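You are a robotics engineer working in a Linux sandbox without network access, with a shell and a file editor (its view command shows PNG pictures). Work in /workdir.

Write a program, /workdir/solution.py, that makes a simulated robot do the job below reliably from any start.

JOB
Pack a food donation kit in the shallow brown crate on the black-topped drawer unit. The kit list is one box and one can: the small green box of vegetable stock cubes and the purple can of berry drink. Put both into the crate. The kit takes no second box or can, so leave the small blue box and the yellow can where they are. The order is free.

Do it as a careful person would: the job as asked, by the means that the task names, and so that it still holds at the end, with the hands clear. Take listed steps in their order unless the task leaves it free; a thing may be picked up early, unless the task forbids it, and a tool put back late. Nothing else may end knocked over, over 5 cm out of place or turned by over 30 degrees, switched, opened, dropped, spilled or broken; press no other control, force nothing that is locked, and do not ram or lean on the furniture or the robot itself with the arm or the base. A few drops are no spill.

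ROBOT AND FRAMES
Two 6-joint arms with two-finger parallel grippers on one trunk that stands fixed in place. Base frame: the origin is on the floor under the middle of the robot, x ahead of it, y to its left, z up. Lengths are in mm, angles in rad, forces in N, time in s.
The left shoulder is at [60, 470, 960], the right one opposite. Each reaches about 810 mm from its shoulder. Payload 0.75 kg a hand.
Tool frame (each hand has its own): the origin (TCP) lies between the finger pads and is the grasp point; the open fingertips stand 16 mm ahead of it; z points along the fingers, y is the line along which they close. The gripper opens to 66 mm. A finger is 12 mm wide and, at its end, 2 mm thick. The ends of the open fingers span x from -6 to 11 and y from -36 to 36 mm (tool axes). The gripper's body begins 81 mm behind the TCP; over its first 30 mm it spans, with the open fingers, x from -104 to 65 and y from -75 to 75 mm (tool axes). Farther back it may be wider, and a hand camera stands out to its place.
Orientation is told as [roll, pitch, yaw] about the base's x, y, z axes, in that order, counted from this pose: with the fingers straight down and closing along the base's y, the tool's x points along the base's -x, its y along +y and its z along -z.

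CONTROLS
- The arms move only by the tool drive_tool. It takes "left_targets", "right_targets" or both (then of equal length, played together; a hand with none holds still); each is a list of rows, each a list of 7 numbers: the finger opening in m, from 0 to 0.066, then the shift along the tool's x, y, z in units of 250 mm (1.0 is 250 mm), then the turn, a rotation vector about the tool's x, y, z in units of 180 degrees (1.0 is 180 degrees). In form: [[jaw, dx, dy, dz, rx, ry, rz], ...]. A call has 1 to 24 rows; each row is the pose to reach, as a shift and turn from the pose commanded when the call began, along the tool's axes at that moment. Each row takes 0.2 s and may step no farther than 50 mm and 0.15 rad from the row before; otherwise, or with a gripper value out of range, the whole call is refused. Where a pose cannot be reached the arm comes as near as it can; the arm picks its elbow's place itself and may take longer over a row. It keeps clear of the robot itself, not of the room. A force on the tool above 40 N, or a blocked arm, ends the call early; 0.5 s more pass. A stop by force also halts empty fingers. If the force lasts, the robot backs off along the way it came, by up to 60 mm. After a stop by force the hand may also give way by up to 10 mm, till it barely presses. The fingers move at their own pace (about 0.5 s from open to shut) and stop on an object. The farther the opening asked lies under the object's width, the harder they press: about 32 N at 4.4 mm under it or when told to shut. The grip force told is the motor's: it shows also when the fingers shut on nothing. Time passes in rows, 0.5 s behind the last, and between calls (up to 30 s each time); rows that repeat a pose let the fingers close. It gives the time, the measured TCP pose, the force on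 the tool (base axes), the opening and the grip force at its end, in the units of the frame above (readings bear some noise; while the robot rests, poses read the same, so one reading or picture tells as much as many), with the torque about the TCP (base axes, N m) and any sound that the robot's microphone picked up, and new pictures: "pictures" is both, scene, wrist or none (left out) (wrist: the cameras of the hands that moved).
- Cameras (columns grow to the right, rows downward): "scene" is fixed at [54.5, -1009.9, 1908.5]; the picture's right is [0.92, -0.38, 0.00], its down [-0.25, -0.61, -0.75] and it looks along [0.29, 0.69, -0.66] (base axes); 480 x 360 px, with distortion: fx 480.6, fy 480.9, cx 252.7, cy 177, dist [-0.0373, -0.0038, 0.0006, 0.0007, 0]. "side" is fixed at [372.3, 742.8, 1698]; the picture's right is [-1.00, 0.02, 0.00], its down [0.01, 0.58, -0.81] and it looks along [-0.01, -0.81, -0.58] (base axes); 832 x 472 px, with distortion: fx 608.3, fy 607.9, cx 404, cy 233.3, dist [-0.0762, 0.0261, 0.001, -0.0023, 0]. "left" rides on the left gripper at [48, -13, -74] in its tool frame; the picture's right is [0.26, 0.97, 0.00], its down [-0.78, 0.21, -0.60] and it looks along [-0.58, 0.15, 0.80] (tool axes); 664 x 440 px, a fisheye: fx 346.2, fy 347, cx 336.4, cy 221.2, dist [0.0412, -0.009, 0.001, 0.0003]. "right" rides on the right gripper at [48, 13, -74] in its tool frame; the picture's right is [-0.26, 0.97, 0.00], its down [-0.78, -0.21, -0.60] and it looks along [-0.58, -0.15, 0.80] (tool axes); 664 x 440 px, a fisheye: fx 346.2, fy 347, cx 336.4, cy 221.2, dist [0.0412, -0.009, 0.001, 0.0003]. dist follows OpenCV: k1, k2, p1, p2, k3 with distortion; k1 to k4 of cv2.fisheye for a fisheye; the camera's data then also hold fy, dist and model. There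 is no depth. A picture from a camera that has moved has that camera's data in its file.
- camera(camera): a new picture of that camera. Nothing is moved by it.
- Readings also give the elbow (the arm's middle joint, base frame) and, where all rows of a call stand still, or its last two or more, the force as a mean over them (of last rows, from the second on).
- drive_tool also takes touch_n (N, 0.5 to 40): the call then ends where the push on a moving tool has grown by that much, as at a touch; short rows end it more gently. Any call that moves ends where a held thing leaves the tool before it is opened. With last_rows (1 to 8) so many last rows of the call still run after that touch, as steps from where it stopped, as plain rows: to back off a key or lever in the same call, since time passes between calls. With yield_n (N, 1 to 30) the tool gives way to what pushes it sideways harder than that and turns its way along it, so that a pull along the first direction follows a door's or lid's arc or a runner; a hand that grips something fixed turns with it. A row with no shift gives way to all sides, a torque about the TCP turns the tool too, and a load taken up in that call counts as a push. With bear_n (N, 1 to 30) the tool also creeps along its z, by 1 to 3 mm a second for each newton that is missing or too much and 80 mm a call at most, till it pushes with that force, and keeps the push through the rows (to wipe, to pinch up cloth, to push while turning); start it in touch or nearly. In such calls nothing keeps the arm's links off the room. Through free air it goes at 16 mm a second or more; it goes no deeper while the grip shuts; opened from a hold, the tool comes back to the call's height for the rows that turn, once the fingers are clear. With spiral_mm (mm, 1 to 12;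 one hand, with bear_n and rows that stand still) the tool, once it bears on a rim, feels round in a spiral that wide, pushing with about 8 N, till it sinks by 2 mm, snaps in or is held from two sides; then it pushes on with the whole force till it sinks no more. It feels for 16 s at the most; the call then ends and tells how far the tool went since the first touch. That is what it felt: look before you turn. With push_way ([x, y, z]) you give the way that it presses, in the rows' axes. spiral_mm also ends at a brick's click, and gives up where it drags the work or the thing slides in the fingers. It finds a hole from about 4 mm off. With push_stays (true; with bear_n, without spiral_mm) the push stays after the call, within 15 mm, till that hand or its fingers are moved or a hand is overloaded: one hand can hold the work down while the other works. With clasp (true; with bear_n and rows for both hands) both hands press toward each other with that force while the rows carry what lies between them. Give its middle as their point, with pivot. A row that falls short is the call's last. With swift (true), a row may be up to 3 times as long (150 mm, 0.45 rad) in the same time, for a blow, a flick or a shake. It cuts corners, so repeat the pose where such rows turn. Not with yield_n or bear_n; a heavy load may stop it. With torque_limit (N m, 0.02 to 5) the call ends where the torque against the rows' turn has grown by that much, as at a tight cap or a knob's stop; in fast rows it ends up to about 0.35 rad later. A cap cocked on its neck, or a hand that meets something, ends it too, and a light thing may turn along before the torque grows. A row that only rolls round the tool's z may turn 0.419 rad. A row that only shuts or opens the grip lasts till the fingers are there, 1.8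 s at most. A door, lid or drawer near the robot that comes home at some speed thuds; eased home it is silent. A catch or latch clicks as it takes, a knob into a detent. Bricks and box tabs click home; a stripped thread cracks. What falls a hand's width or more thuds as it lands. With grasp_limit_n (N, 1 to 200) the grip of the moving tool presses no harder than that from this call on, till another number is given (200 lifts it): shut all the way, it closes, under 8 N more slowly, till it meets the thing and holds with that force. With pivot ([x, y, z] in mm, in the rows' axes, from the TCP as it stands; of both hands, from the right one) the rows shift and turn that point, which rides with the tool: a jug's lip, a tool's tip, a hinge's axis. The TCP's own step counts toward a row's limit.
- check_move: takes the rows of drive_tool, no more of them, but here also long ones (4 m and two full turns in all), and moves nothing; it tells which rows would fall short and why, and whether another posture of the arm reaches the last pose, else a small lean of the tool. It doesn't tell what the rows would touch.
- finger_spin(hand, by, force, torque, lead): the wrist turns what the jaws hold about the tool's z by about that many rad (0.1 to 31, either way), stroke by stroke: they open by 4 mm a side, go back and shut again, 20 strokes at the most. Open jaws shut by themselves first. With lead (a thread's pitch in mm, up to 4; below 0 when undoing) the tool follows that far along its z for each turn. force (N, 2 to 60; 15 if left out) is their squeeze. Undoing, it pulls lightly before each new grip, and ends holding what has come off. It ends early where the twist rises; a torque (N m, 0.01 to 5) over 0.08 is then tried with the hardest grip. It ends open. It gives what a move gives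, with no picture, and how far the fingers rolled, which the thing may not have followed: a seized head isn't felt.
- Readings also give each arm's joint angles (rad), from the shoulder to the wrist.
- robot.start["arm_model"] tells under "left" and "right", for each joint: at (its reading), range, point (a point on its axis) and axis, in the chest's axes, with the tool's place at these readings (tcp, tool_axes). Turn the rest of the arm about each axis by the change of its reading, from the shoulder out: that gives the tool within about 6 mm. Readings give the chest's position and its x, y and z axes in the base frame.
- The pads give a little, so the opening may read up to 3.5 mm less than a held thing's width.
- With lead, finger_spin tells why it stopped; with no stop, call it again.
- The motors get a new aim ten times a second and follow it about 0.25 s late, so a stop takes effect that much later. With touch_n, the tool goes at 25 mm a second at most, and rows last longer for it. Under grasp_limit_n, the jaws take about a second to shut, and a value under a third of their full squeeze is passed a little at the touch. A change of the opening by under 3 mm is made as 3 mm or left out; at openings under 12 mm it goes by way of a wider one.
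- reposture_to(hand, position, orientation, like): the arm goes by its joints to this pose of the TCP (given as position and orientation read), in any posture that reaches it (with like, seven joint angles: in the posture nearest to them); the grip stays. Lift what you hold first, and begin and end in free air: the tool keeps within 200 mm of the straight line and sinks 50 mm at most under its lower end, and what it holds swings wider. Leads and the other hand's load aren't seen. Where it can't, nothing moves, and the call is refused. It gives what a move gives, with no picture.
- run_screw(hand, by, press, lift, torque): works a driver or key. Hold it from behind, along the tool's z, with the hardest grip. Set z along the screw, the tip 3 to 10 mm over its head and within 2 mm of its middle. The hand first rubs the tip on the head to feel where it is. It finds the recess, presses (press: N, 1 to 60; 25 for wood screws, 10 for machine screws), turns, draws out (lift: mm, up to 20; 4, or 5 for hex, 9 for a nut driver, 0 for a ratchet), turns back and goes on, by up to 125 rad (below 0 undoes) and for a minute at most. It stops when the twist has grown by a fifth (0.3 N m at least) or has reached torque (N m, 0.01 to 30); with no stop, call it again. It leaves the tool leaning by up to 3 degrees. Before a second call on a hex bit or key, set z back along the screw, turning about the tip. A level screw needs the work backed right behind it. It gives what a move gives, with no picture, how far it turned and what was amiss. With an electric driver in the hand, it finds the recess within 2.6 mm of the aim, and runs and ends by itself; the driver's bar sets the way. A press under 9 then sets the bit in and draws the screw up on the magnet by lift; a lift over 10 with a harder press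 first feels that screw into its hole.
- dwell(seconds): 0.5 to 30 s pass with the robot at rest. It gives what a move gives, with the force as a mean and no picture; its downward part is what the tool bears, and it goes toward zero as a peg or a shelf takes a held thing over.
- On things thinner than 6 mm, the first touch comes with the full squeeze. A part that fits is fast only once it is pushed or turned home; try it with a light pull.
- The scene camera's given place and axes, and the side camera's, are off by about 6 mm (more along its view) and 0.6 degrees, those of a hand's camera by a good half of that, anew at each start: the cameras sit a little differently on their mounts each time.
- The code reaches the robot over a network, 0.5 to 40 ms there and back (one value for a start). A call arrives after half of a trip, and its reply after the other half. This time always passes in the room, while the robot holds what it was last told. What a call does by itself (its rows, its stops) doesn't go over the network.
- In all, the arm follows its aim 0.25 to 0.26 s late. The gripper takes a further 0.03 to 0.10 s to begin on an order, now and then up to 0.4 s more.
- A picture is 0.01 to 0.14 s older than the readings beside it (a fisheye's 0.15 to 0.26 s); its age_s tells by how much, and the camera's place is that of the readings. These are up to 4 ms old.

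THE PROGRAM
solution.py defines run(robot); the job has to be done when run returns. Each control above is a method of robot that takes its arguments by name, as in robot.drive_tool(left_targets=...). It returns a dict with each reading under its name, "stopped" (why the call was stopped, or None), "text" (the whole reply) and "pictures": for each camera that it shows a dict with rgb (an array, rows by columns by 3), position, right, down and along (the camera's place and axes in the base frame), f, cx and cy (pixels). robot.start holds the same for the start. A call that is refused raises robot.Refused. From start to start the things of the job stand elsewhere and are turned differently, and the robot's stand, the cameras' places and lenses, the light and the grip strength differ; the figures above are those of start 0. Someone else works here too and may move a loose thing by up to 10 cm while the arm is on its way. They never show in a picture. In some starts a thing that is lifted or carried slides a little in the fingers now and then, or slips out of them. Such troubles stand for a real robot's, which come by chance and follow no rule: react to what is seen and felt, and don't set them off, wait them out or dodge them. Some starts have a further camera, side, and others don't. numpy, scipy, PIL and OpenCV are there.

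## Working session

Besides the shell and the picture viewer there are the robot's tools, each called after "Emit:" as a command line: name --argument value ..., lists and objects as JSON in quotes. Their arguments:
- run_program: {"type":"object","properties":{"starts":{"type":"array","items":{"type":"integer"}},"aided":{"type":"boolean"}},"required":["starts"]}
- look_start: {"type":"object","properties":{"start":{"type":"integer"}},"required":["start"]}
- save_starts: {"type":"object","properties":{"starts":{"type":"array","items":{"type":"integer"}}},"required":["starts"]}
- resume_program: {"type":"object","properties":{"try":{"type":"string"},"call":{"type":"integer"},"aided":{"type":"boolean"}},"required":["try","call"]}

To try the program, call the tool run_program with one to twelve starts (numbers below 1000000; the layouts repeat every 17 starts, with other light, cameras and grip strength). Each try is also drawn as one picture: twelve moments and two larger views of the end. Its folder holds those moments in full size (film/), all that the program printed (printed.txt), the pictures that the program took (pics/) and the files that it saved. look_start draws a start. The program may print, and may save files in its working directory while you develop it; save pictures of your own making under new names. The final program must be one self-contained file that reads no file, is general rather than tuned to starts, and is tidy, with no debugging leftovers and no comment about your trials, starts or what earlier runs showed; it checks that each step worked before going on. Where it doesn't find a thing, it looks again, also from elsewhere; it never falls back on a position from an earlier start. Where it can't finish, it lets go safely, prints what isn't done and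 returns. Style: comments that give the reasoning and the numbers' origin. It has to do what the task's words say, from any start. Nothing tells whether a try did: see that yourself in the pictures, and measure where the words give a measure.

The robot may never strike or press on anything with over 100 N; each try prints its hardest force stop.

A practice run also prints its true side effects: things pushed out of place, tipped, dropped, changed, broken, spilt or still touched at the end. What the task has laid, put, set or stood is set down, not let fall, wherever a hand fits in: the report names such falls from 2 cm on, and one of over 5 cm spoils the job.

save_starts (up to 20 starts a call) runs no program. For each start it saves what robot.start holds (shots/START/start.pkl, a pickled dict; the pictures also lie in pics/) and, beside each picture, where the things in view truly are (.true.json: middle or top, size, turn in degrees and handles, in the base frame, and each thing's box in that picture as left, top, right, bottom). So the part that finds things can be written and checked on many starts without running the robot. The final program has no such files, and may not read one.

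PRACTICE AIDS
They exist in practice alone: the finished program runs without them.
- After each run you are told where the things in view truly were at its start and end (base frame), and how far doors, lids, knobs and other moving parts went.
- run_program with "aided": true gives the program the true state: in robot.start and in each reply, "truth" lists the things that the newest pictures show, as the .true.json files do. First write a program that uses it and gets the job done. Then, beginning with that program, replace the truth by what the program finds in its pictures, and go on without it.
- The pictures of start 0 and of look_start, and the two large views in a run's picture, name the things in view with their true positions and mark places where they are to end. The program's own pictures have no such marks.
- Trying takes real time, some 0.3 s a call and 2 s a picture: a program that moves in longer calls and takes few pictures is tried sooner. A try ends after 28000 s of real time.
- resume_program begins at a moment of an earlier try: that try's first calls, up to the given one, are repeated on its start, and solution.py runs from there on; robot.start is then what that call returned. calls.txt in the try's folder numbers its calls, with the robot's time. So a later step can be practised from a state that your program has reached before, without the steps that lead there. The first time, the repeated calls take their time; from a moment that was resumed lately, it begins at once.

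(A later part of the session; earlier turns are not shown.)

```bash
cd /workdir/dev && ls && cat mk.sh && wc -l p*.py && cat p0_head.py p1_see.py
```

```text
a.txt
b.txt
bad.py
base.py
c.png
c1.py
cal.pkl
cal.py
cal2.pkl
cal2.py
crop.py
cs.py
d1.py
dbg.py
e1.txt
e2.txt
ec.py
ec2.py
ec3.py
ecall.sh
ev.py
evall.py
fin.pkl
fin.py
fin2.py
fin3.py
finobs.pkl
geo.py
lag.py
m1.png
m2.png
m3.png
mk.sh
mont.py
mv.py
o1.py
o2.py
o3.py
o4.py
o5.py
o6.py
p0_head.py
p1_old.py
p1_see.py
p1_see.v2
p1_see.v3
p1_see.v4
p2_kin.py
p2_kin.v1
p2_kin.v2
p3_job.py
p3_job.v1
p3_job.v2
p9_dev.py
pl.py
pl2.py
res.py
rp.py
rp15.png
rp16.png
rp2.py
rp3.png
rp5.png
rp6.png
rp7.png
show.py
sol_final_tmp.py
summ.py
t.png
t1.py
t2.py
t3.py
tile.py
tr.sh
#!/bin/bash
# mk.sh dev|noside|final [purple|green : practice drop]
cd /workdir/dev
cat p0_head.py p1_see.py p2_kin.py p3_job.py > ../solution.py
F=None; [ -n "$2" ] && F="('$2', $3, $4)"
if [ "$1" = dev ]; then sed "s/%NOSIDE%/False/; s/%FAULT%/$F/" p9_dev.py >> ../solution.py; fi
if [ "$1" = noside ]; then sed "s/%NOSIDE%/True/; s/%FAULT%/$F/" p9_dev.py >> ../solution.py; fi
python -m py_compile ../solution.py && echo built $1 $2
   20 p0_head.py
  557 p1_old.py
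  615 p1_see.py
  208 p2_kin.py
  351 p3_job.py
   72 p9_dev.py
   12 pl.py
   23 pl2.py
 1858 total
"""Pack the purple can and the green stock cube box into the brown crate.

Seeing: the five things have known shapes and distinct colours, so their
outlines are fitted to the pictures.  The same fit estimates how far every
camera and hand truly lies from its reading, which puts fingers and things in
one frame.

Acting: the crate lies beyond the reach of a hand that points straight down, so
each thing is taken and set down with the hand leaning outward.  The can is as
wide as the open fingers; they are centred on its narrower lid by the hand
camera and slid down over the neck, because a grip on the sloping neck would
squeeze it out.

Units are mm, rad and N, in the base frame unless said otherwise.
"""
import itertools

import cv2
import numpy as np

DEG = np.pi / 180
UP = np.array([0.0, 0.0, 1.0])

# The room and the things, as measured; these are the same wherever things stand.
TOP_Z = 905.0                       # the drawer unit's top
CRATE_SIZE = (250.0, 400.0, 70.0)
CRATE_FLOOR, CRATE_WALL = 4.0, 7.0  # thicknesses
BOX_SIZE = (70.0, 30.0, 50.0)
CAN_RADIUS, CAN_HEIGHT = 33.0, 115.0
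THINGS = ("crate", "purple", "green", "yellow", "blue")
KIT = {"purple": "the purple can", "green": "the green box"}

# The arms, from robot.start["arm_model"]; the left one is the right one's mirror image.
HANDS = ("left", "right")
SHOULDER = {"left": np.array([60.0, 470.0, 960.0]), "right": np.array([60.0, -470.0, 960.0])}
ROLL_SENSE = {"left": -1, "right": 1}
UPPER_ARM, FOREARM, WRIST_TO_TCP = 306.0, 300.0, 200.0
JAW_OPEN = 66.0

# Per colour: middle and half width of its hue (degrees), its usual saturation
# and its usual chroma, measured in white-balanced pictures.  The glossy top
# mirrors each thing in the same hue, but with a third of the chroma.
COLOURS = {"crate": (29, 9, 0.65, 0.23), "purple": (270, 26, 0.40, 0.20), "green": (131, 24, 0.38, 0.18),
           "yellow": (51, 11, 0.42, 0.34), "blue": (216, 12, 0.52, 0.26)}


# ---------------------------------------------------------------- geometry

def rot(vector):
    return cv2.Rodrigues(np.asarray(vector, float))[0]


def rot_vector(matrix):
    return cv2.Rodrigues(np.ascontiguousarray(matrix, float))[0].ravel()


def unit(v):
    return v / (np.linalg.norm(v, axis=-1, keepdims=True) + 1e-12)


def wrap(angle, period=2 * np.pi):
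    return (angle + period / 2) % period - period / 2


def tool_axes(poses):
    """A pose is x, y, z, heading and lean: the fingers lean from straight down
    toward the heading, and close level."""
    heading, lean = poses[..., 3], poses[..., 4]
    y = np.stack([-np.sin(heading), np.cos(heading), 0 * lean], -1)
    z = np.stack([np.sin(lean) * np.cos(heading), np.sin(lean) * np.sin(heading), -np.cos(lean)], -1)
    return np.stack([np.cross(y, z), y, z], -1)


def read_pose(reply, hand):
    roll, pitch, yaw = np.diag(reply[hand + "_orientation"])
    return np.array(reply[hand + "_position"], float), rot(yaw) @ rot(pitch) @ rot(roll) * [-1, 1, -1]


class Shape:
    """A convex body lofted through rings of points, with its foot at z = 0.

    paint tells for the lower cap, each band between rings and the upper cap
    whether it has the thing's colour (1), has not (0) or has it in part (-1).
    """

    def __init__(self, rings, paint, cell, turn=np.eye(3), shift=(0, 0, 0)):
        rings = np.asarray(rings, float) @ turn.T + shift
        count, n = rings.shape[:2]
        self.corners = rings.reshape(-1, 3)
        self.middle = (self.corners.min(0) + self.corners.max(0)) / 2
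        self.half = (self.corners.max(0) - self.corners.min(0)) / 2
        faces = [rings[0]] + [rings[[i, i, i + 1, i + 1], [j, (j + 1) % n, (j + 1) % n, j]]
                              for i in range(count - 1) for j in range(n)] + [rings[-1]]
        self.paint = np.array([paint[0], *np.repeat(paint[1:-1], n), paint[-1]])
        self.centres = np.array([f.mean(0) for f in faces])
        normals = unit(np.array([np.cross(f - f.mean(0), np.roll(f, 1, 0) - f.mean(0)).sum(0) for f in faces]))
        self.normals = normals * np.sign(((self.centres - self.middle) * normals).sum(1))[:, None]

        # Outline points: spread along every edge, each with its two faces.
        def band(i, j):
            return 0 if i < 0 else len(faces) - 1 if i == count - 1 else 1 + i * n + j % n
        edges = [(rings[i, j], rings[i, (j + 1) % n], band(i - 1, j), band(i, j))
                 for i in range(count) for j in range(n)]
        edges += [(rings[i, j], rings[i + 1, j], band(i, j - 1), band(i, j))
                  for i in range(count - 1) for j in range(n)]
        rows = [(a + (b - a) * t, unit(b - a), (f, g))
                for a, b, f, g in edges for t in self.cells(b - a, cell / 2)]
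        self.edge_points, self.edge_ways, self.edge_faces = map(np.array, zip(*rows))

        # Surface points of the coloured faces, each with the area that it stands for.
        rows = []
        for k in np.flatnonzero(self.paint == 1):
            ring = faces[k]
            quads = [ring[[i, i + 1, -i - 2, -i - 1]] for i in range(len(ring) // 2 - 1)]
            for a, b, c, d in quads:
                us, vs = self.cells((b - a + c - d) / 2, cell), self.cells((d - a + c - b) / 2, cell)
                for u, v in itertools.product(us, vs):
                    near, far = a + (b - a) * u, d + (c - d) * u
                    area = np.linalg.norm(np.cross(far - near, (b - a) * (1 - v) + (c - d) * v))
                    rows.append((near + (far - near) * v, self.normals[k], area / len(us) / len(vs)))
        self.skin_points, self.skin_normals, self.skin_areas = map(np.array, zip(*rows))

    @staticmethod
    def cells(span, size):
        count = max(1, round(np.linalg.norm(span) / size))
        return (np.arange(count) + 0.5) / count

    def outline(self, eye):
        """The points where the colour ends as seen from eye, with the edges'
        directions and a direction into the colour."""
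        facing = (unit(eye - self.centres) * self.normals).sum(1) > 0
        shown = (facing & (self.paint == 1))[self.edge_faces]
        doubtful = (facing & (self.paint == -1))[self.edge_faces].any(1)
        keep = (shown[:, 0] != shown[:, 1]) & ~doubtful
        face = np.where(shown[keep, 0], self.edge_faces[keep, 0], self.edge_faces[keep, 1])
        points = self.edge_points[keep]
        return points, self.edge_ways[keep], unit(self.centres[face] - points)


def oblong(x0, x1, y0, y1, z, chamfer=0.0):
    c = chamfer
    corners = [(x1, y0), (x1, y1), (x0, y1), (x0, y0)] if not c else [
        (x1 - c, y0), (x1, y0 + c), (x1, y1 - c), (x1 - c, y1),
        (x0 + c, y1), (x0, y1 - c), (x0, y0 + c), (x0 + c, y0)]
    return [(x, y, z) for x, y in corners]


def block(length, width, height, cell, chamfer=0.0):
    rings = [oblong(-length / 2, length / 2, -width / 2, width / 2, z, chamfer) for z in (0, height)]
    return Shape(rings, [1, 1, 1], cell)


def lathed(profile, paint, turn=np.eye(3), shift=(0, 0, 0)):
    angles = np.arange(28) * 2 * np.pi / 28
    rings = [np.c_[r * np.cos(angles), r * np.sin(angles), z + 0 * angles] for r, z in profile]
    return Shape(rings, paint, 16, turn, shift)


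# The can's profile as (radius, height), measured in close-up pictures: foot,
# wavy lower end of the print, print, silver band, coloured neck, silver rim.
STANDING_CAN = lathed([(27, 0), (33, 8), (33, 34), (33, 97), (31, 105), (29, 109), (27.3, 115)],
                      [0, 0, -1, 1, 0, 1, 0, 0])
# A lying can's ends are easily mistaken for each other, so it is known by its
# print alone, whose middle lies within 9 mm of the can's.
LYING_CAN = lathed([(27, -60), (33, -49), (33, -32), (33, 32), (33, 49), (27, 60)], [0, 0, 0, 1, 0, 0, 0],
                   rot([0, np.pi / 2, 0]), (0, 0, CAN_RADIUS))

# The crate's x points away from the robot, from its front wall to its back wall.
CRATE = block(*CRATE_SIZE, 30, chamfer=9)

# The ways in which each thing can rest, the usual one first.  The fingers
# always close across a shape's y.
BOXES = [block(*np.take(BOX_SIZE, order), 12) for order in ((0, 1, 2), (0, 2, 1), (2, 1, 0))]
SHAPES = {"crate": [CRATE], "purple": [STANDING_CAN, LYING_CAN],
          "green": BOXES, "yellow": [STANDING_CAN], "blue": BOXES[:1]}

# A finger in the tool frame, y counted outward from its pad, as measured in the
# hand cameras' pictures: rings from tip to root, and the pad's straight far edge
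# as an outline (points, their direction, a direction into the finger).
FINGER = np.array([oblong(-3, 11, 0, 3, 16), oblong(-17, 19, 4, 18, -30), oblong(-28, 26, 6, 42, -70)], float)
PAD_EDGE = np.linspace([-3.7, 0.55, 8], [-18.8, 4.7, -35], 16)
PAD_OUTLINE = PAD_EDGE, unit(np.gradient(PAD_EDGE, axis=0)), np.tile([0.0, 1.0, 0.0], (16, 1))


# ------------------------------------------------------------------ seeing

def colour_maps(rgb):
    """Per colour, how strongly each pixel shows it."""
    image = cv2.GaussianBlur(np.asarray(rgb, np.float32), (0, 0), 0.7) / 255
    # White balance: most of a kitchen is grey, so make the nearly grey pixels grey.
    sample = image[::4, ::4].reshape(-1, 3)
    sample = sample[(sample.max(1) > 0.12) & (sample.max(1) < 0.96)]
    gain = np.ones(3, np.float32)
    for limit in (0.3, 0.2, 0.15):
        grey = sample * gain
        grey = grey[np.ptp(grey, axis=1) < limit * grey.max(1)]
        if len(grey) > 200:
            gain = np.clip(gain / np.median(grey / grey.mean(1, keepdims=True), axis=0), 0.75, 1.3)
    # Burnt-out pixels have lost their cast already.
    burnt = np.clip((image.min(2, keepdims=True) - 0.8) / 0.15, 0, 1)
    hue, saturation, value = cv2.split(cv2.cvtColor(image * (gain + (1 - gain) * burnt), cv2.COLOR_RGB2HSV))
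    chroma = saturation * value
    maps = {"finger": np.clip(1 - value - chroma, 0, 1),
            "pale": np.clip((value - 2 * chroma - 0.25) / 0.15, 0, 1)}
    for name, (middle, width, usual_saturation, usual_chroma) in COLOURS.items():
        fit = np.clip(3 - 2 * np.abs(wrap(hue - middle, 360)) / width, 0, 1)
        fit *= np.clip((saturation / usual_saturation - 0.3) / 0.3, 0, 1)
        maps[name] = fit * np.minimum(chroma / usual_chroma, 1.6)
        if name == "crate":
            # Its mirror image has half its chroma in any light, and its shaded parts three quarters.
            level = np.median(np.r_[chroma[(fit > 0.9) & (chroma > 0.15)], [usual_chroma] * 300])
            maps[name] = fit * np.clip((chroma / np.float32(level) - 0.42) / 0.3, 0, 1)
    return maps


class View:
    """One picture with its lens, its colour maps and the reading of its place."""

    def __init__(self, name, picture, readings):
        self.name = name
        self.lens = {key: value for key, value in picture.items() if key != "rgb"}
        self.maps = colour_maps(picture["rgb"])
        self.size = self.maps["crate"].shape
        self.position = np.array(picture["position"], float)
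        self.axes = np.array([picture[key] for key in ("right", "down", "along")], float).T
        self.readings = readings
        self.hidden = np.zeros(self.size, np.uint8)
        if name in HANDS:
            self.tool = read_pose(readings, name)
            self.jaw = readings[name + "_grip_width"]

    def votes(self, name, hidden):
        """Per pixel, from 1 where it has the thing's colour to -0.7 where it hasn't.
        Pale pixels say little against a box or can: they may be its label."""
        colour = np.clip((self.maps[name] - 0.35) / 0.4, 0, 1)
        against = 0.7 * (1 - 0.6 * hidden if name == "crate" else (1 - hidden) * (1 - 0.85 * self.maps["pale"]))
        return (colour - against * (1 - colour)).astype(np.float32)

    def pixels(self, points):
        """Where points given in the camera's axes appear; far outside if they don't."""
        lens = self.lens
        k = [*lens.get("dist", ()), 0, 0, 0, 0, 0]
        x, y, z = np.moveaxis(points, -1, 0)
        if lens.get("model") == "fisheye":
            radius = np.hypot(x, y) + 1e-9
            angle = np.arctan2(radius, z)
            s = angle * angle
            scale = angle * (1 + s * (k[0] + s * (k[1] + s * (k[2] + s * k[3])))) / radius
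            u, v = x * scale, y * scale
        else:
            a, b = x / np.maximum(z, 1), y / np.maximum(z, 1)
            s = np.minimum(a * a + b * b, 1.5)      # the polynomial folds back beyond the picture
            scale = 1 + s * (k[0] + s * (k[1] + s * k[4]))
            u = a * scale + 2 * k[2] * a * b + k[3] * (s + 2 * a * a)
            v = b * scale + 2 * k[3] * a * b + k[2] * (s + 2 * b * b)
        return np.stack([u * lens["f"] + lens["cx"], v * lens.get("fy", lens["f"]) + lens["cy"]], -1)

    def rays(self, pixels):
        """The inverse of pixels, as directions in the camera's axes."""
        lens = self.lens
        flat = (pixels - [lens["cx"], lens["cy"]]) / lens["f"]
        for _ in range(6):
            radius = np.linalg.norm(flat, axis=1, keepdims=True) + 1e-9
            angle = radius if lens.get("model") == "fisheye" else np.arctan(radius)
            rays = np.hstack([flat / radius * np.sin(angle), np.cos(angle)])
            flat = flat + (pixels - self.pixels(rays)) / lens["f"]
        return rays

    def sample(self, image, pixels, outside):
        flat = np.clip(pixels, -99, 9999).astype(np.float32).reshape(-1, pixels.shape[-2], 2)
        parts = [cv2.remap(image, flat[i:i + 30000], None, cv2.INTER_LINEAR, borderValue=outside)
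                 for i in range(0, len(flat), 30000)]
        return np.vstack(parts).reshape(pixels.shape[:-1])

    def cover(self, mask, points, grow):
        """Paint the convex body with these corners (camera's axes) into mask."""
        points = points[points[:, 2] > 0.2 * np.linalg.norm(points, axis=1)]
        if len(points) < 3:
            return
        ring = unit(points[cv2.convexHull((points[:, :2] / points[:, 2:]).astype(np.float32),
< truncated lines 373-483 >
...obot or a nearer thing may hide this thing."""
        mask = view.hidden.copy()
        depth = {n: np.linalg.norm(self.seen_from(view, n, s.middle)) for n, s in self.shape.items()}
        for other, shape in self.shape.items():
            if other == name or (other == "crate" and name not in depth):
                continue
            if other != "crate":
                if name == "crate" or depth[other] < depth.get(name, np.inf):
                    grow = 3 + int(3 * view.lens["f"] / depth[other])
                    view.cover(mask, self.seen_from(view, other, shape.corners), grow)
                continue
            # Each of the crate's walls hides a thing that stands behind it.
            at, turn = self.thing_pose("crate")
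            ends = (np.array([self.camera_pose(view)[0], self.thing_pose(name)[0]]) - at) @ turn
            for axis in (0, 1):
                for sign in (-1, 1):
                    if np.prod(sign * ends[:, axis] - shape.half[axis]) < 0:
                        wall = shape.corners[sign * shape.corners[:, axis] > shape.half[axis] - 12]
                        view.cover(mask, self.seen_from(view, "crate", wall), 2)
        return mask

    # -- finding things anywhere

    def support(self, votes, shape, states, place):
        """Per view and trial state, the votes within the thing's coloured outline,
        as a share of the pixels that such a thing would fill at place."""
        cos, sin = np.cos(states[:, 3]), np.sin(states[:, 3])
        turns = np.stack([cos, sin, 0 * cos, -sin, cos, 0 * cos, 0 * cos, 0 * cos, 1 + 0 * cos], 1).reshape(-1, 3, 3)
        points = shape.skin_points @ turns + states[:, None, :3]
        normals = shape.skin_normals @ turns
        shares = []
        for view, image in votes.items():
            eye, axes = self.camera_pose(view)
            values = view.sample(image, view.pixels((points - eye) @ axes), 0)
            if shape is CRATE:          # the fridge behind it may hide its back half, but never its front
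                values = np.maximum(values, values * np.clip(0.3 - shape.skin_points[:, 0] / 100, 0.1, 1))
            sight = eye - points
            areas = np.maximum((unit(sight) * normals).sum(2), 0) * shape.skin_areas / (sight ** 2).sum(2)
            # A convex body shows a quarter of its surface on average.
            full = shape.skin_areas.sum() / 4 / np.sum((eye - [*place, TOP_Z + shape.middle[2]]) ** 2)
            shares.append((areas * values).sum(1) / full)
        return np.array(shares)

    def patches(self, views, name):
        """The places on the top to which patches of the thing's colour point."""
        shape, places = SHAPES[name][0], []
        for view in views:
            eye, axes = self.camera_pose(view)
            found = cv2.morphologyEx((view.maps[name] > 0.55).astype(np.uint8), cv2.MORPH_CLOSE, np.ones((5, 5)))
            _, _, stats, middles = cv2.connectedComponentsWithStats(found)
            largest = 1 + np.argsort(-stats[1:, cv2.CC_STAT_AREA])[:6]
            for ray, area in zip(view.rays(middles[largest]) @ axes.T, stats[largest, cv2.CC_STAT_AREA]):
                distance = (TOP_Z + 1.2 * shape.middle[2] - eye[2]) / min(ray[2], -1e-3)
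                share = area * (distance / view.lens["f"]) ** 2 / (shape.skin_areas.sum() / 4)
                place = (eye + distance * ray)[:2]
                if distance > 0 and 0.06 < share < 4 and self.plausible(name, place):
                    places.append(place)
        return [p for i, p in enumerate(places) if all(np.linalg.norm(p - q) > 15 for q in places[:i])]

    def plausible(self, name, place):
        if name in self.confirmed:      # people move things by 100 mm at most
            return np.linalg.norm(place - self.state(name)[:2]) < 170
        # Ahead of the robot, near an arm, and on the same 600 mm top as the crate.
        if place[0] < 100 or min(np.linalg.norm(place - s[:2]) for s in SHOULDER.values()) > 950:
            return False
        return name == "crate" or "crate" not in self.shape or np.linalg.norm(place - self.state("crate")[:2]) < 550

    @staticmethod
    def rating(shares):
        """The sum over the views, with the second best counted twice: a bag of
        like colour on the floor matches a place on the top from one viewpoint only."""
        return shares.sum(0) + (np.sort(shares, 0)[-2] if len(shares) > 1 else 0)

    def foot_height(self, name, places):
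        inside = self.inset(places) > 0 if name != "crate" and "crate" in self.shape else 0 * places[..., 0]
        return TOP_Z + CRATE_FLOOR * inside

    def inset(self, places, crate=None):
        """How far places lie inside the outline of the crate, where it is or in that state."""
        crate = self.state("crate") if crate is None else crate
        local = (places[..., :2] - crate[:2]) @ rot(crate[3] * UP)[:2, :2]
        return (np.array(CRATE_SIZE[:2]) / 2 - np.abs(local)).min(-1)

    def search(self, votes, name):
        """The best supported way for the thing to rest: (support per view, shape, state)."""
        best = (np.full(len(votes), -9.0), None, None)
        shapes = SHAPES[name] if name in self.fallen else SHAPES[name][:1]
        # A patch's middle is off by up to a third of a partly hidden thing's size.
        step = 40.0 if name == "crate" else 14.0
        # The arm cuts the crate's patch into pieces, so a known crate is sought around its last pose.
        known = name == "crate" and name in self.confirmed
        seeds = [self.state(name)[:2]] if known else self.patches(votes, name)
        for shape, (x, y) in itertools.product(shapes, seeds):
            round_ = shape is STANDING_CAN
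            turns = ([0.0] if round_ else self.state(name)[3] + np.arange(-15, 16, 15) * DEG if known
                     else np.arctan2(y, x) + np.arange(-75, 76, 30) * DEG)
            trials = np.array([(x + i * step, y + j * step, 0, turn) for turn in turns
                               for i in range(-2, 3) for j in range(-2, 3)])
            for scale in (0.5, 0.25, 0.125, 0):
                trials[:, 2] = self.foot_height(name, trials)
                place = self.state(name)[:2] if name in self.confirmed else (x, y)
                shares = self.support(votes, shape, trials, place)
                # Of two places that fit a half hidden crate alike, the nearer one is meant.
                pick = (self.rating(shares) - known * np.linalg.norm(trials[:, :2] - place, axis=1) / 800).argmax()
                state = trials[pick]
                trials = state + scale * np.array([(i * step, j * step, 0, k * 30 * DEG) for i in (-1, 0, 1)
                                                   for j in (-1, 0, 1) for k in ((0,) if round_ else (-1, 0, 1))])
            if self.rating(shares[:, pick]) > self.rating(best[0]):
                best = (shares[:, pick], shape, state)
        return best

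    # -- fitting outlines

    def edge_rows(self, view, name, mask, shrink):
        """Compare one body's outline with one picture.  Gives the state's indices
        that it depends on, the Jacobian, the offsets found (px) and their weights."""
        finger = name not in THINGS
        matrix, offset = self.to_camera(view, name)
        points, ways, inward = PAD_OUTLINE if finger else self.shape[name].outline(-offset @ matrix.T)
        pixels, ahead, inside = (view.pixels(p @ matrix + offset) for p in (points, points + ways, points + inward))
        normals = unit(ahead - pixels) @ [[0, 1], [-1, 0]]
        normals *= -np.sign(((inside - pixels) * normals).sum(1, keepdims=True))
        keep = view.sample(mask.astype(np.float32), pixels[None], 1)[0] == 0 if len(points) else []
        if np.sum(keep) < 4:
            return None
        points, pixels, normals = points[keep], pixels[keep], normals[keep]

        owners = [] if finger else [name, view.name]
        columns = np.concatenate([self.index[n] for n in owners + [view.name + " mount"] if n in self.index])
        jacobian = np.empty((len(points), len(columns)))
        for c, column in enumerate(columns):
            nudged = self.x.copy()
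            nudged[column] += 1e-4
            m, o = self.to_camera(view, name, nudged)
            jacobian[:, c] = ((view.pixels(points @ m + o) - pixels) * normals).sum(1) / 1e-4

        # Search along each normal, as far as the outline's place is in doubt,
        # for the strongest step out of the colour.
        doubt = np.sqrt(np.median((jacobian @ self.cov[np.ix_(columns, columns)] * jacobian).sum(1)))
        px_per_mm = view.lens["f"] / np.linalg.norm(points @ matrix + offset, axis=1)
        reach = int(max(np.clip(2.5 * doubt, 5, 45) * shrink, 4 + np.median(px_per_mm)))
        steps = np.arange(-reach - 4, reach + 5)
        lines = pixels[:, None] + steps[:, None] * normals[:, None]
        profile = view.sample(view.maps["finger" if finger else name], lines, 0)
        blind = view.sample(mask.astype(np.float32), lines, 1) > 0
        windows = np.lib.stride_tricks.sliding_window_view
        drop = windows(profile, 7, 1) @ (np.array([1, 2, 2, 0, -2, -2, -1]) / 5)
        drop[windows(blind, 7, 1).any(2)] = np.nan
        before, here, after = drop[:, :-2], drop[:, 1:-1], drop[:, 2:]
        peaks = np.where((here >= before) & (here > after), here, 0)
        pick = (peaks * np.exp(-0.7 * (steps[4:-4] / reach) ** 2)).argmax(1)
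        row = np.arange(len(points))
        good = peaks[row, pick] > (0.1 if finger else 0.25)
        if good.sum() < 4:
            return None
        before, here, after = (a[row, pick][good] for a in (before, here, after))
        found = steps[4:-4][pick][good] + 0.5 * (after - before) / (2 * here - before - after)

        # An edge is good to a pixel plus the shape's own error.  Neighbours err
        # together, so a whole outline counts as no more than 16 points.
        noise = np.hypot(1.0, (2.5 if name == "crate" else 0.5) * px_per_mm[good])
        outlier = 1 + (found / np.maximum(1.5 * noise, reach / 3)) ** 2
        weights = min(1, 16 / len(points)) / (noise ** 2 + (reach / 4) ** 2 * (shrink > 0)) / outlier ** 2
        return columns, jacobian[good], found, weights

    def fit(self, views, prior, cov):
        """One update of the filter: wide searches first, then narrower ones."""
        self.cov, information = cov, np.linalg.inv(cov)
        for shrink in (1, 1, 0.6, 0.6, 0.35, 0.2, 0, 0):
            hessian, gradient = information.copy(), information @ (prior - self.x)
            for view in views:
                self.mask_robot(view)
                bodies = [(name, self.mask_for(view, name)) for name in self.shape if name != self.held]
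                if view.name in HANDS and view.jaw > 50 and not self.held:
                    bodies += [(sign, 0 * view.hidden) for sign in (-1, 1)]
                for name, mask in bodies:
                    rows = self.edge_rows(view, name, mask, shrink)
                    if rows:
                        columns, jacobian, found, weights = rows
                        hessian[np.ix_(columns, columns)] += jacobian.T * weights @ jacobian
                        gradient[columns] += jacobian.T * weights @ found
            self.x = self.x + np.linalg.solve(hessian, gradient)
        self.cov = np.linalg.inv(hessian)

    def loosen(self, views):
        """Allow for what may have changed since the last look."""
        def add(name, spread):
            self.cov[self.index[name], self.index[name]] += np.square(spread)
        for name in self.shape:         # nudges too small for the search to notice
            add(name, [2.5, 2.5, 0, 1.5 * DEG if name == "crate" else 4 * DEG])
        for view in views:
            if view.name in HANDS:
                joints = np.array(view.readings[view.name + "_joint angles"])
                change = joints - self.last_joints.get(view.name, joints)
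                self.last_joints[view.name] = joints
                # Most of a hand's error arises before its last joint and doesn't roll with it.
                i, carry = self.index[view.name], np.eye(len(self.x))
                carry[np.ix_(i, i)] = np.kron(np.eye(2), rot(-ROLL_SENSE[view.name] * change[-1] * UP))
                self.x, self.cov = carry @ self.x, carry @ self.cov @ carry.T
                # Play in the joints, and sag that changes with posture.
                moved = min(np.linalg.norm(change), 1.5)
                add(view.name, [1 + 4 * moved] * 3 + [(0.4 + 1.3 * moved) * DEG] * 3)

    def judge(self, views, name):
        """The votes on a thing, and per view the support for where it is believed to be."""
        votes = {view: view.votes(name, self.mask_for(view, name)) for view in views}
        if name not in self.shape:
            return votes, np.zeros(len(views))
        state = self.state(name)
        return votes, self.support(votes, self.shape[name], state[None], state[:2])[:, 0]

    def relocate(self, views, name, ratio, margin):
        """Put a thing that is new, or that fits clearly better elsewhere, there, and tell so."""
        votes, shares = self.judge(views, name)
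        new, shape, state = self.search(votes, name)
        clearest = new.argmax()         # a thing already known must fit better in that view as well
        if (self.rating(new) > ratio * max(self.rating(shares), 0) + margin
                and (name not in self.confirmed or new[clearest] > ratio * shares[clearest] + margin / 2)):
            self.put(name, shape, state)
            return True
        if shares.sum() < -0.2:         # its place is in plain view, and empty
            self.forget(name)
        return False

    def update(self, views):
        """Take in pictures of one moment.  The crate goes first: it is large enough to be
        found by cameras that are still degrees off, and then shows how far off they are."""
        self.loosen(views)
        # A hand's camera is too near to the crate to tell that it has moved.
        judges = [view for view in views if view.name not in HANDS or "crate" not in self.confirmed]
        for view in views:
            self.mask_robot(view)
        self.relocate(judges, "crate", 1.04, 0.04)
        prior, cov = self.x.copy(), self.cov.copy()
        self.fit(views, prior, cov)
        moved = [name for name in THINGS[1:] if name != self.held and self.relocate(views, name, 1.2, 0.15)]
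        if moved:                       # do the fit over, with these things in their new places
            i = np.concatenate([self.index[name] for name in moved])
            prior[i], cov[i, :], cov[:, i] = self.x[i], self.cov[i, :], self.cov[:, i]
            self.fit(views, prior, cov)
        for name in THINGS:
            shares = self.judge(views, name)[1]
            self.evidence[name] = dict(zip((view.name for view in views), shares))
            if np.sum(shares > 0.1) > 1:
                self.confirmed.add(name)
```

```bash
cd /workdir/dev && cat p2_kin.py
```

```text
# ---------------------------------------------------------------- planning

RISE = np.array([0.0, 0.0, 1.0, 0.0, 0.0])      # one mm upward, as a change of pose
LEANS = np.arange(0, 51, 5) * DEG
# While it pulls up, the shoulder's friction holds the arm this angle under its command.
SAG = 0.055


def hull_points(x0, x1, y0, y1, z0, z1):
    """Points on a block's surface, at most 20 mm apart."""
    lines = [np.linspace(a, b, int(np.ceil((b - a) / 20)) + 1) for a, b in ((x0, x1), (y0, y1), (z0, z1))]
    points = np.array(list(itertools.product(*lines)))
    return points[((points == points.min(0)) | (points == points.max(0))).any(1)]


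# The gripper's body within its told bounds: the finger rail, the hand camera
# on the side toward the robot, the bracket on the far side, and the motor.
BODY = np.vstack([hull_points(-30, 30, -75, 75, -120, -81), hull_points(35, 65, -28, 28, -100, -74),
                  hull_points(-104, -35, -25, 25, -120, -81), hull_points(-35, 35, -35, 35, -200, -140)])


def backed(pose, distance):
    """The pose that far back along the fingers."""
    return pose - np.r_[distance * tool_axes(pose)[:, 2], 0, 0]


def hand_points(jaw):
    finger = np.vstack([np.linspace(a, b, 4).reshape(-1, 3) for a, b in zip(FINGER, FINGER[1:])]) + [0, jaw / 2, 0]
    return np.vstack([finger, finger * [1, -1, 1], BODY])


def shortfall(margin, wanted):
    """The cost of a margin in mm: it grows below the wanted one, and steeply below zero."""
    return np.maximum(wanted - margin, 0) ** 2 + 30 * np.minimum(margin, 0) ** 2


class Grasp:
    """A way to hold a thing: its shape, the hand's pose, and the play beside each open finger."""

    def __init__(self, shape, pose, play):
        self.shape, self.pose, self.play = shape, pose, play
        self.width = 2 * shape.half[1]
        self.jaw = min(self.width + 2 * play, JAW_OPEN)
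        self.height = self.height_on(shape)
        # The thing's edges in the tool frame.
        self.load = (shape.edge_points[::4] - self.height * UP) @ tool_axes(np.array([0, 0, 0, 0, pose[4]]))

    @staticmethod
    def height_on(shape):
        """The TCP's height over the thing's foot: high, to keep the hand above the
        crate's rim, but on a can's full width and with the fingertips off the top."""
        if shape is STANDING_CAN:
            return 78.0
        return CAN_RADIUS + 2 if shape is LYING_CAN else max(2 * shape.half[2] - 14, 26)


class Planner:
    """Chooses poses and routes for one hand by their margins of reach and clearance."""

    def __init__(self, scene, hand):
        self.scene, self.hand, self.shoulder = scene, hand, SHOULDER[hand]

    def bearing(self, places):
        return np.arctan2(places[..., 1] - self.shoulder[1], places[..., 0] - self.shoulder[0])

    def reading_for(self, poses):
        """What the arm reads when the hand truly has these poses."""
        error = self.scene.state(self.hand)
        axes = tool_axes(poses) @ rot(error[3:]).T
        return poses[..., :3] - axes @ error[:3], axes

    def slack(self, poses):
        """How far poses lie within the arm's range, with a radian counted as 200 mm."""
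        at, axes = self.reading_for(poses)
        wrist = at - WRIST_TO_TCP * axes[..., 2] - self.shoulder
        reach = np.linalg.norm(wrist, axis=-1)
        corner = np.arccos(np.clip((FOREARM ** 2 + reach ** 2 - UPPER_ARM ** 2) / (2 * FOREARM * reach), -1, 1))
        slope = (np.arcsin(wrist[..., 2] / reach) - corner)[..., None]
        forearm = np.cos(slope) * unit(wrist * [1, 1, 0]) + np.sin(slope) * UP
        bend = np.arccos(np.clip((forearm * axes[..., 2]).sum(-1), -1, 1))
        roll = np.arccos(np.clip((unit(np.cross(forearm, axes[..., 2])) * axes[..., 1]).sum(-1), -1, 1))
        # The arm is driven to 598 mm at most and sags from there.  The wrist bends
        # to 2.2 rad and rolls to 2.97; nearly straight, it would spin the forearm.
        return np.minimum.reduce([590 - reach, reach - 170, 200 * (2.14 - bend), 200 * (bend - 0.2),
                                  200 * (2.85 - roll)])

    def eased(self, poses):
        """The poses with as much more lean as the arm needs to reach them, 20 degrees at most."""
        options = poses + np.arange(21).reshape(-1, *[1] * poses.ndim) * np.array([0, 0, 0, 0, DEG])
        extra = np.minimum(self.slack(options), 12).argmax(0)
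        return np.take_along_axis(options, extra[None, ..., None], 0)[0]

    def clearance(self, poses, points, without=(), top=True):
        """Per pose, the least distance from these points of the tool frame to the top and the things."""
        world = points @ np.swapaxes(tool_axes(poses), -1, -2) + poses[..., None, :3]
        gaps = [world[..., 2] - TOP_Z if top else np.full(world.shape[:-1], np.inf)]
        for name, shape in self.scene.shape.items():
            if name in without:
                continue
            at, turn = self.scene.thing_pose(name)
            local = (world - at) @ turn - shape.middle
            x, y, z = np.moveaxis(np.abs(local) - shape.half, -1, 0)
            if shape is STANDING_CAN:
                x, y = np.hypot(local[..., 0], local[..., 1]) - CAN_RADIUS, z.clip(max=0) - 99
            elif name == "crate":       # only its walls
                x, y = np.abs(np.maximum(x, y) + CRATE_WALL / 2) - CRATE_WALL / 2, z.clip(max=0) - 99
            outside = np.sqrt(x.clip(0) ** 2 + y.clip(0) ** 2 + z.clip(0) ** 2)
            gaps.append(outside + np.maximum.reduce([x, y, z]).clip(max=0))
        return np.min(gaps, 0).min(-1)

    def view(self, place, height=TOP_Z + 50):
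        """A pose from which the hand's camera has the place above the fingers in its picture."""
        poses = np.array([[*place[:2], height, self.bearing(place), lean] for lean in LEANS[1:9]])
        poses[:, :3] -= tool_axes(poses) @ [-42, 0, 205]
        return poses[np.minimum(self.slack(poses), 15).argmax()]

    def route(self, start, goal, points, gap, without=()):
        """The straight way from start to goal, raised where these points of the tool
        frame need it to keep the gap.  It begins over start and ends over goal."""
        count = 2 + int(max(np.linalg.norm((goal - start)[:2]) / 20, abs(goal - start)[3] / 0.15))
        line, rises = np.linspace(start, goal, count), np.arange(0, 221, 10)
        sag = SAG * np.linalg.norm(line[:, :2] - self.shoulder[:2], axis=1, keepdims=True) * RISE
        gaps = [self.clearance(self.eased(line + rise * RISE) - sag, points, without) for rise in rises]
        needed = rises[np.minimum(gaps, gap).argmax(0)]
        # Be up one step early and stay up one step longer, on ramps of 45 degrees.
        apart = np.abs(np.subtract.outer(np.arange(count), np.arange(count)))
        return self.eased(line + (needed - 20 * (apart - 1).clip(0)).max(1, keepdims=True) * RISE)

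    def spot(self, name, grasp, lean, reserved=None):
        """The best pose for setting the thing down in the crate at this lean: (cost, pose)."""
        at, turn = self.scene.thing_pose("crate")
        # A wall may stand at the crate's end, so the hand keeps off the ends.
        places = at + np.array([(x, y, 0) for x in range(-90, 91, 6) for y in range(-112, 113, 16)]) @ turn.T
        poses = np.c_[places, self.bearing(places), np.full(len(places), lean)]
        poses[:, 2] = self.resting_height(grasp, lean, TOP_Z + CRATE_FLOOR)
        costs = shortfall(self.slack(poses), 16) - 0.05 * self.scene.inset(places).clip(max=90)
        if reserved is not None:        # half the hand's width and half the can's, with 25 mm to spare
            costs += shortfall(np.linalg.norm(places[:, :2] - reserved[:2], axis=1) - 108, 25) / 2
        costs += shortfall(self.clearance(poses, grasp.load, [name], top=False), 28)
        best = np.argsort(costs)[:80]
        costs = costs[best] + shortfall(self.clearance(poses[best], hand_points(grasp.jaw), [name], top=False), 18)
        # A tilted thing tips into place when let go; a can stands it less well than a box.
        tilt = abs(lean - grasp.pose[4]) / DEG
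        return costs.min() + (8 if grasp.shape is STANDING_CAN else 1.5) * tilt ** 2, poses[best[costs.argmin()]]

    @staticmethod
    def resting_height(grasp, lean, floor):
        return floor - (grasp.load @ tool_axes(np.array([0, 0, 0, 0, lean])).T)[:, 2].min()

    def best_spot(self, name, grasp, reserved):
        leans = grasp.pose[4] + np.arange(0, 31, 5) * DEG
        return min((self.spot(name, grasp, lean, reserved) for lean in leans), key=lambda found: found[0])

    def grasp_at(self, name, heading, lean, play=13):
        """The grasp nearest to this heading that closes across the thing."""
        shape, state = self.scene.shape[name], self.scene.state(name)
        if shape is not STANDING_CAN:
            heading += wrap(state[3] - heading, np.pi)
        return Grasp(shape, np.r_[state[:2], state[2] + Grasp.height_on(shape), heading, lean], play)

    def best_grasp(self, name, reserved):
        """The grasp with the best margins, both here and in the crate."""
        bearing = self.bearing(self.scene.state(name))
        # A standing can is best seen from a leaning hand, and can be taken from any
        # side.  The aim is good to 3 mm, so 7 mm of play will do in a tight place.
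        if self.scene.shape[name] is STANDING_CAN:
            leans, liked, options = LEANS[3:], 35 * DEG, [(turn, 0) for turn in (0, -20, 20, -45, 45)]
        else:
            leans, liked, options = LEANS[:-2], 15 * DEG, list(itertools.product((-90, 90), (13, 7)))
        best = (np.inf, None)
        for lean in leans:
            grasps = [self.grasp_at(name, bearing + turn * DEG, lean, play) for turn, play in options]
            there = self.best_spot(name, grasps[0], reserved)[0] + 100 * (lean - liked) ** 2
            for grasp in grasps:
                way = np.array([backed(grasp.pose, d) for d in (0, 20, 40, 60, 80)] + [grasp.pose + 30 * RISE])
                gap = self.clearance(way, hand_points(grasp.jaw), [name], top=False).min()
                cost = (there + shortfall(gap, 22) + shortfall(self.slack(way).min(), 10)
                        + 8 * (grasp.pose[3] - bearing) ** 2 - 5 * grasp.play)
                if cost < best[0]:
                    best = (cost, grasp)
        return best

    def at_wall(self, crate, along, beyond, lean):
        """The pose 15 mm under the rim of a crate that stands so, along and beyond its near wall."""
        bearing = self.bearing(crate)
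        heading = bearing + wrap(crate[3] - bearing, np.pi)
        offset = [beyond - CRATE_SIZE[0] / 2, along, CRATE_SIZE[2] - 15]
        return np.r_[crate[:3] + rot(heading * UP) @ offset, heading, lean]

    def stroke(self, home):
        """The two poses between which the open fingers slide the crate home by its
        near wall: from inside to draw it in, from outside to push it away."""
        crate = self.scene.state("crate")
        inside = (home - crate)[:2] @ (crate[:2] - self.shoulder[:2]) < 0
        best = (np.inf, None)
        for along, lean in itertools.product(range(-120, 121, 20), LEANS[4:]):
            # Inside, the rim meets a finger's near edge, 14 mm from the TCP and tapered
            # by 10 degrees; outside, the wall meets its tip, 12 mm beyond the TCP.
            touch = CRATE_WALL + 14 * np.cos(lean) + (15 + 14 * np.sin(lean)) * np.tan(lean + 10 * DEG)
            touch, run_up = (touch, 20) if inside else (-12, -20)
            ends = np.array([self.at_wall(crate, along, touch + run_up, lean), self.at_wall(home, along, touch, lean)])
            gap = self.clearance(ends, hand_points(JAW_OPEN), ["crate"]).min()
            cost = shortfall(self.slack(ends).min(), 12) + shortfall(gap, 20) + (along / 10) ** 2 + 100 * lean ** 2
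            if cost < best[0]:
                best = (cost, ends)
        return best[1]
```

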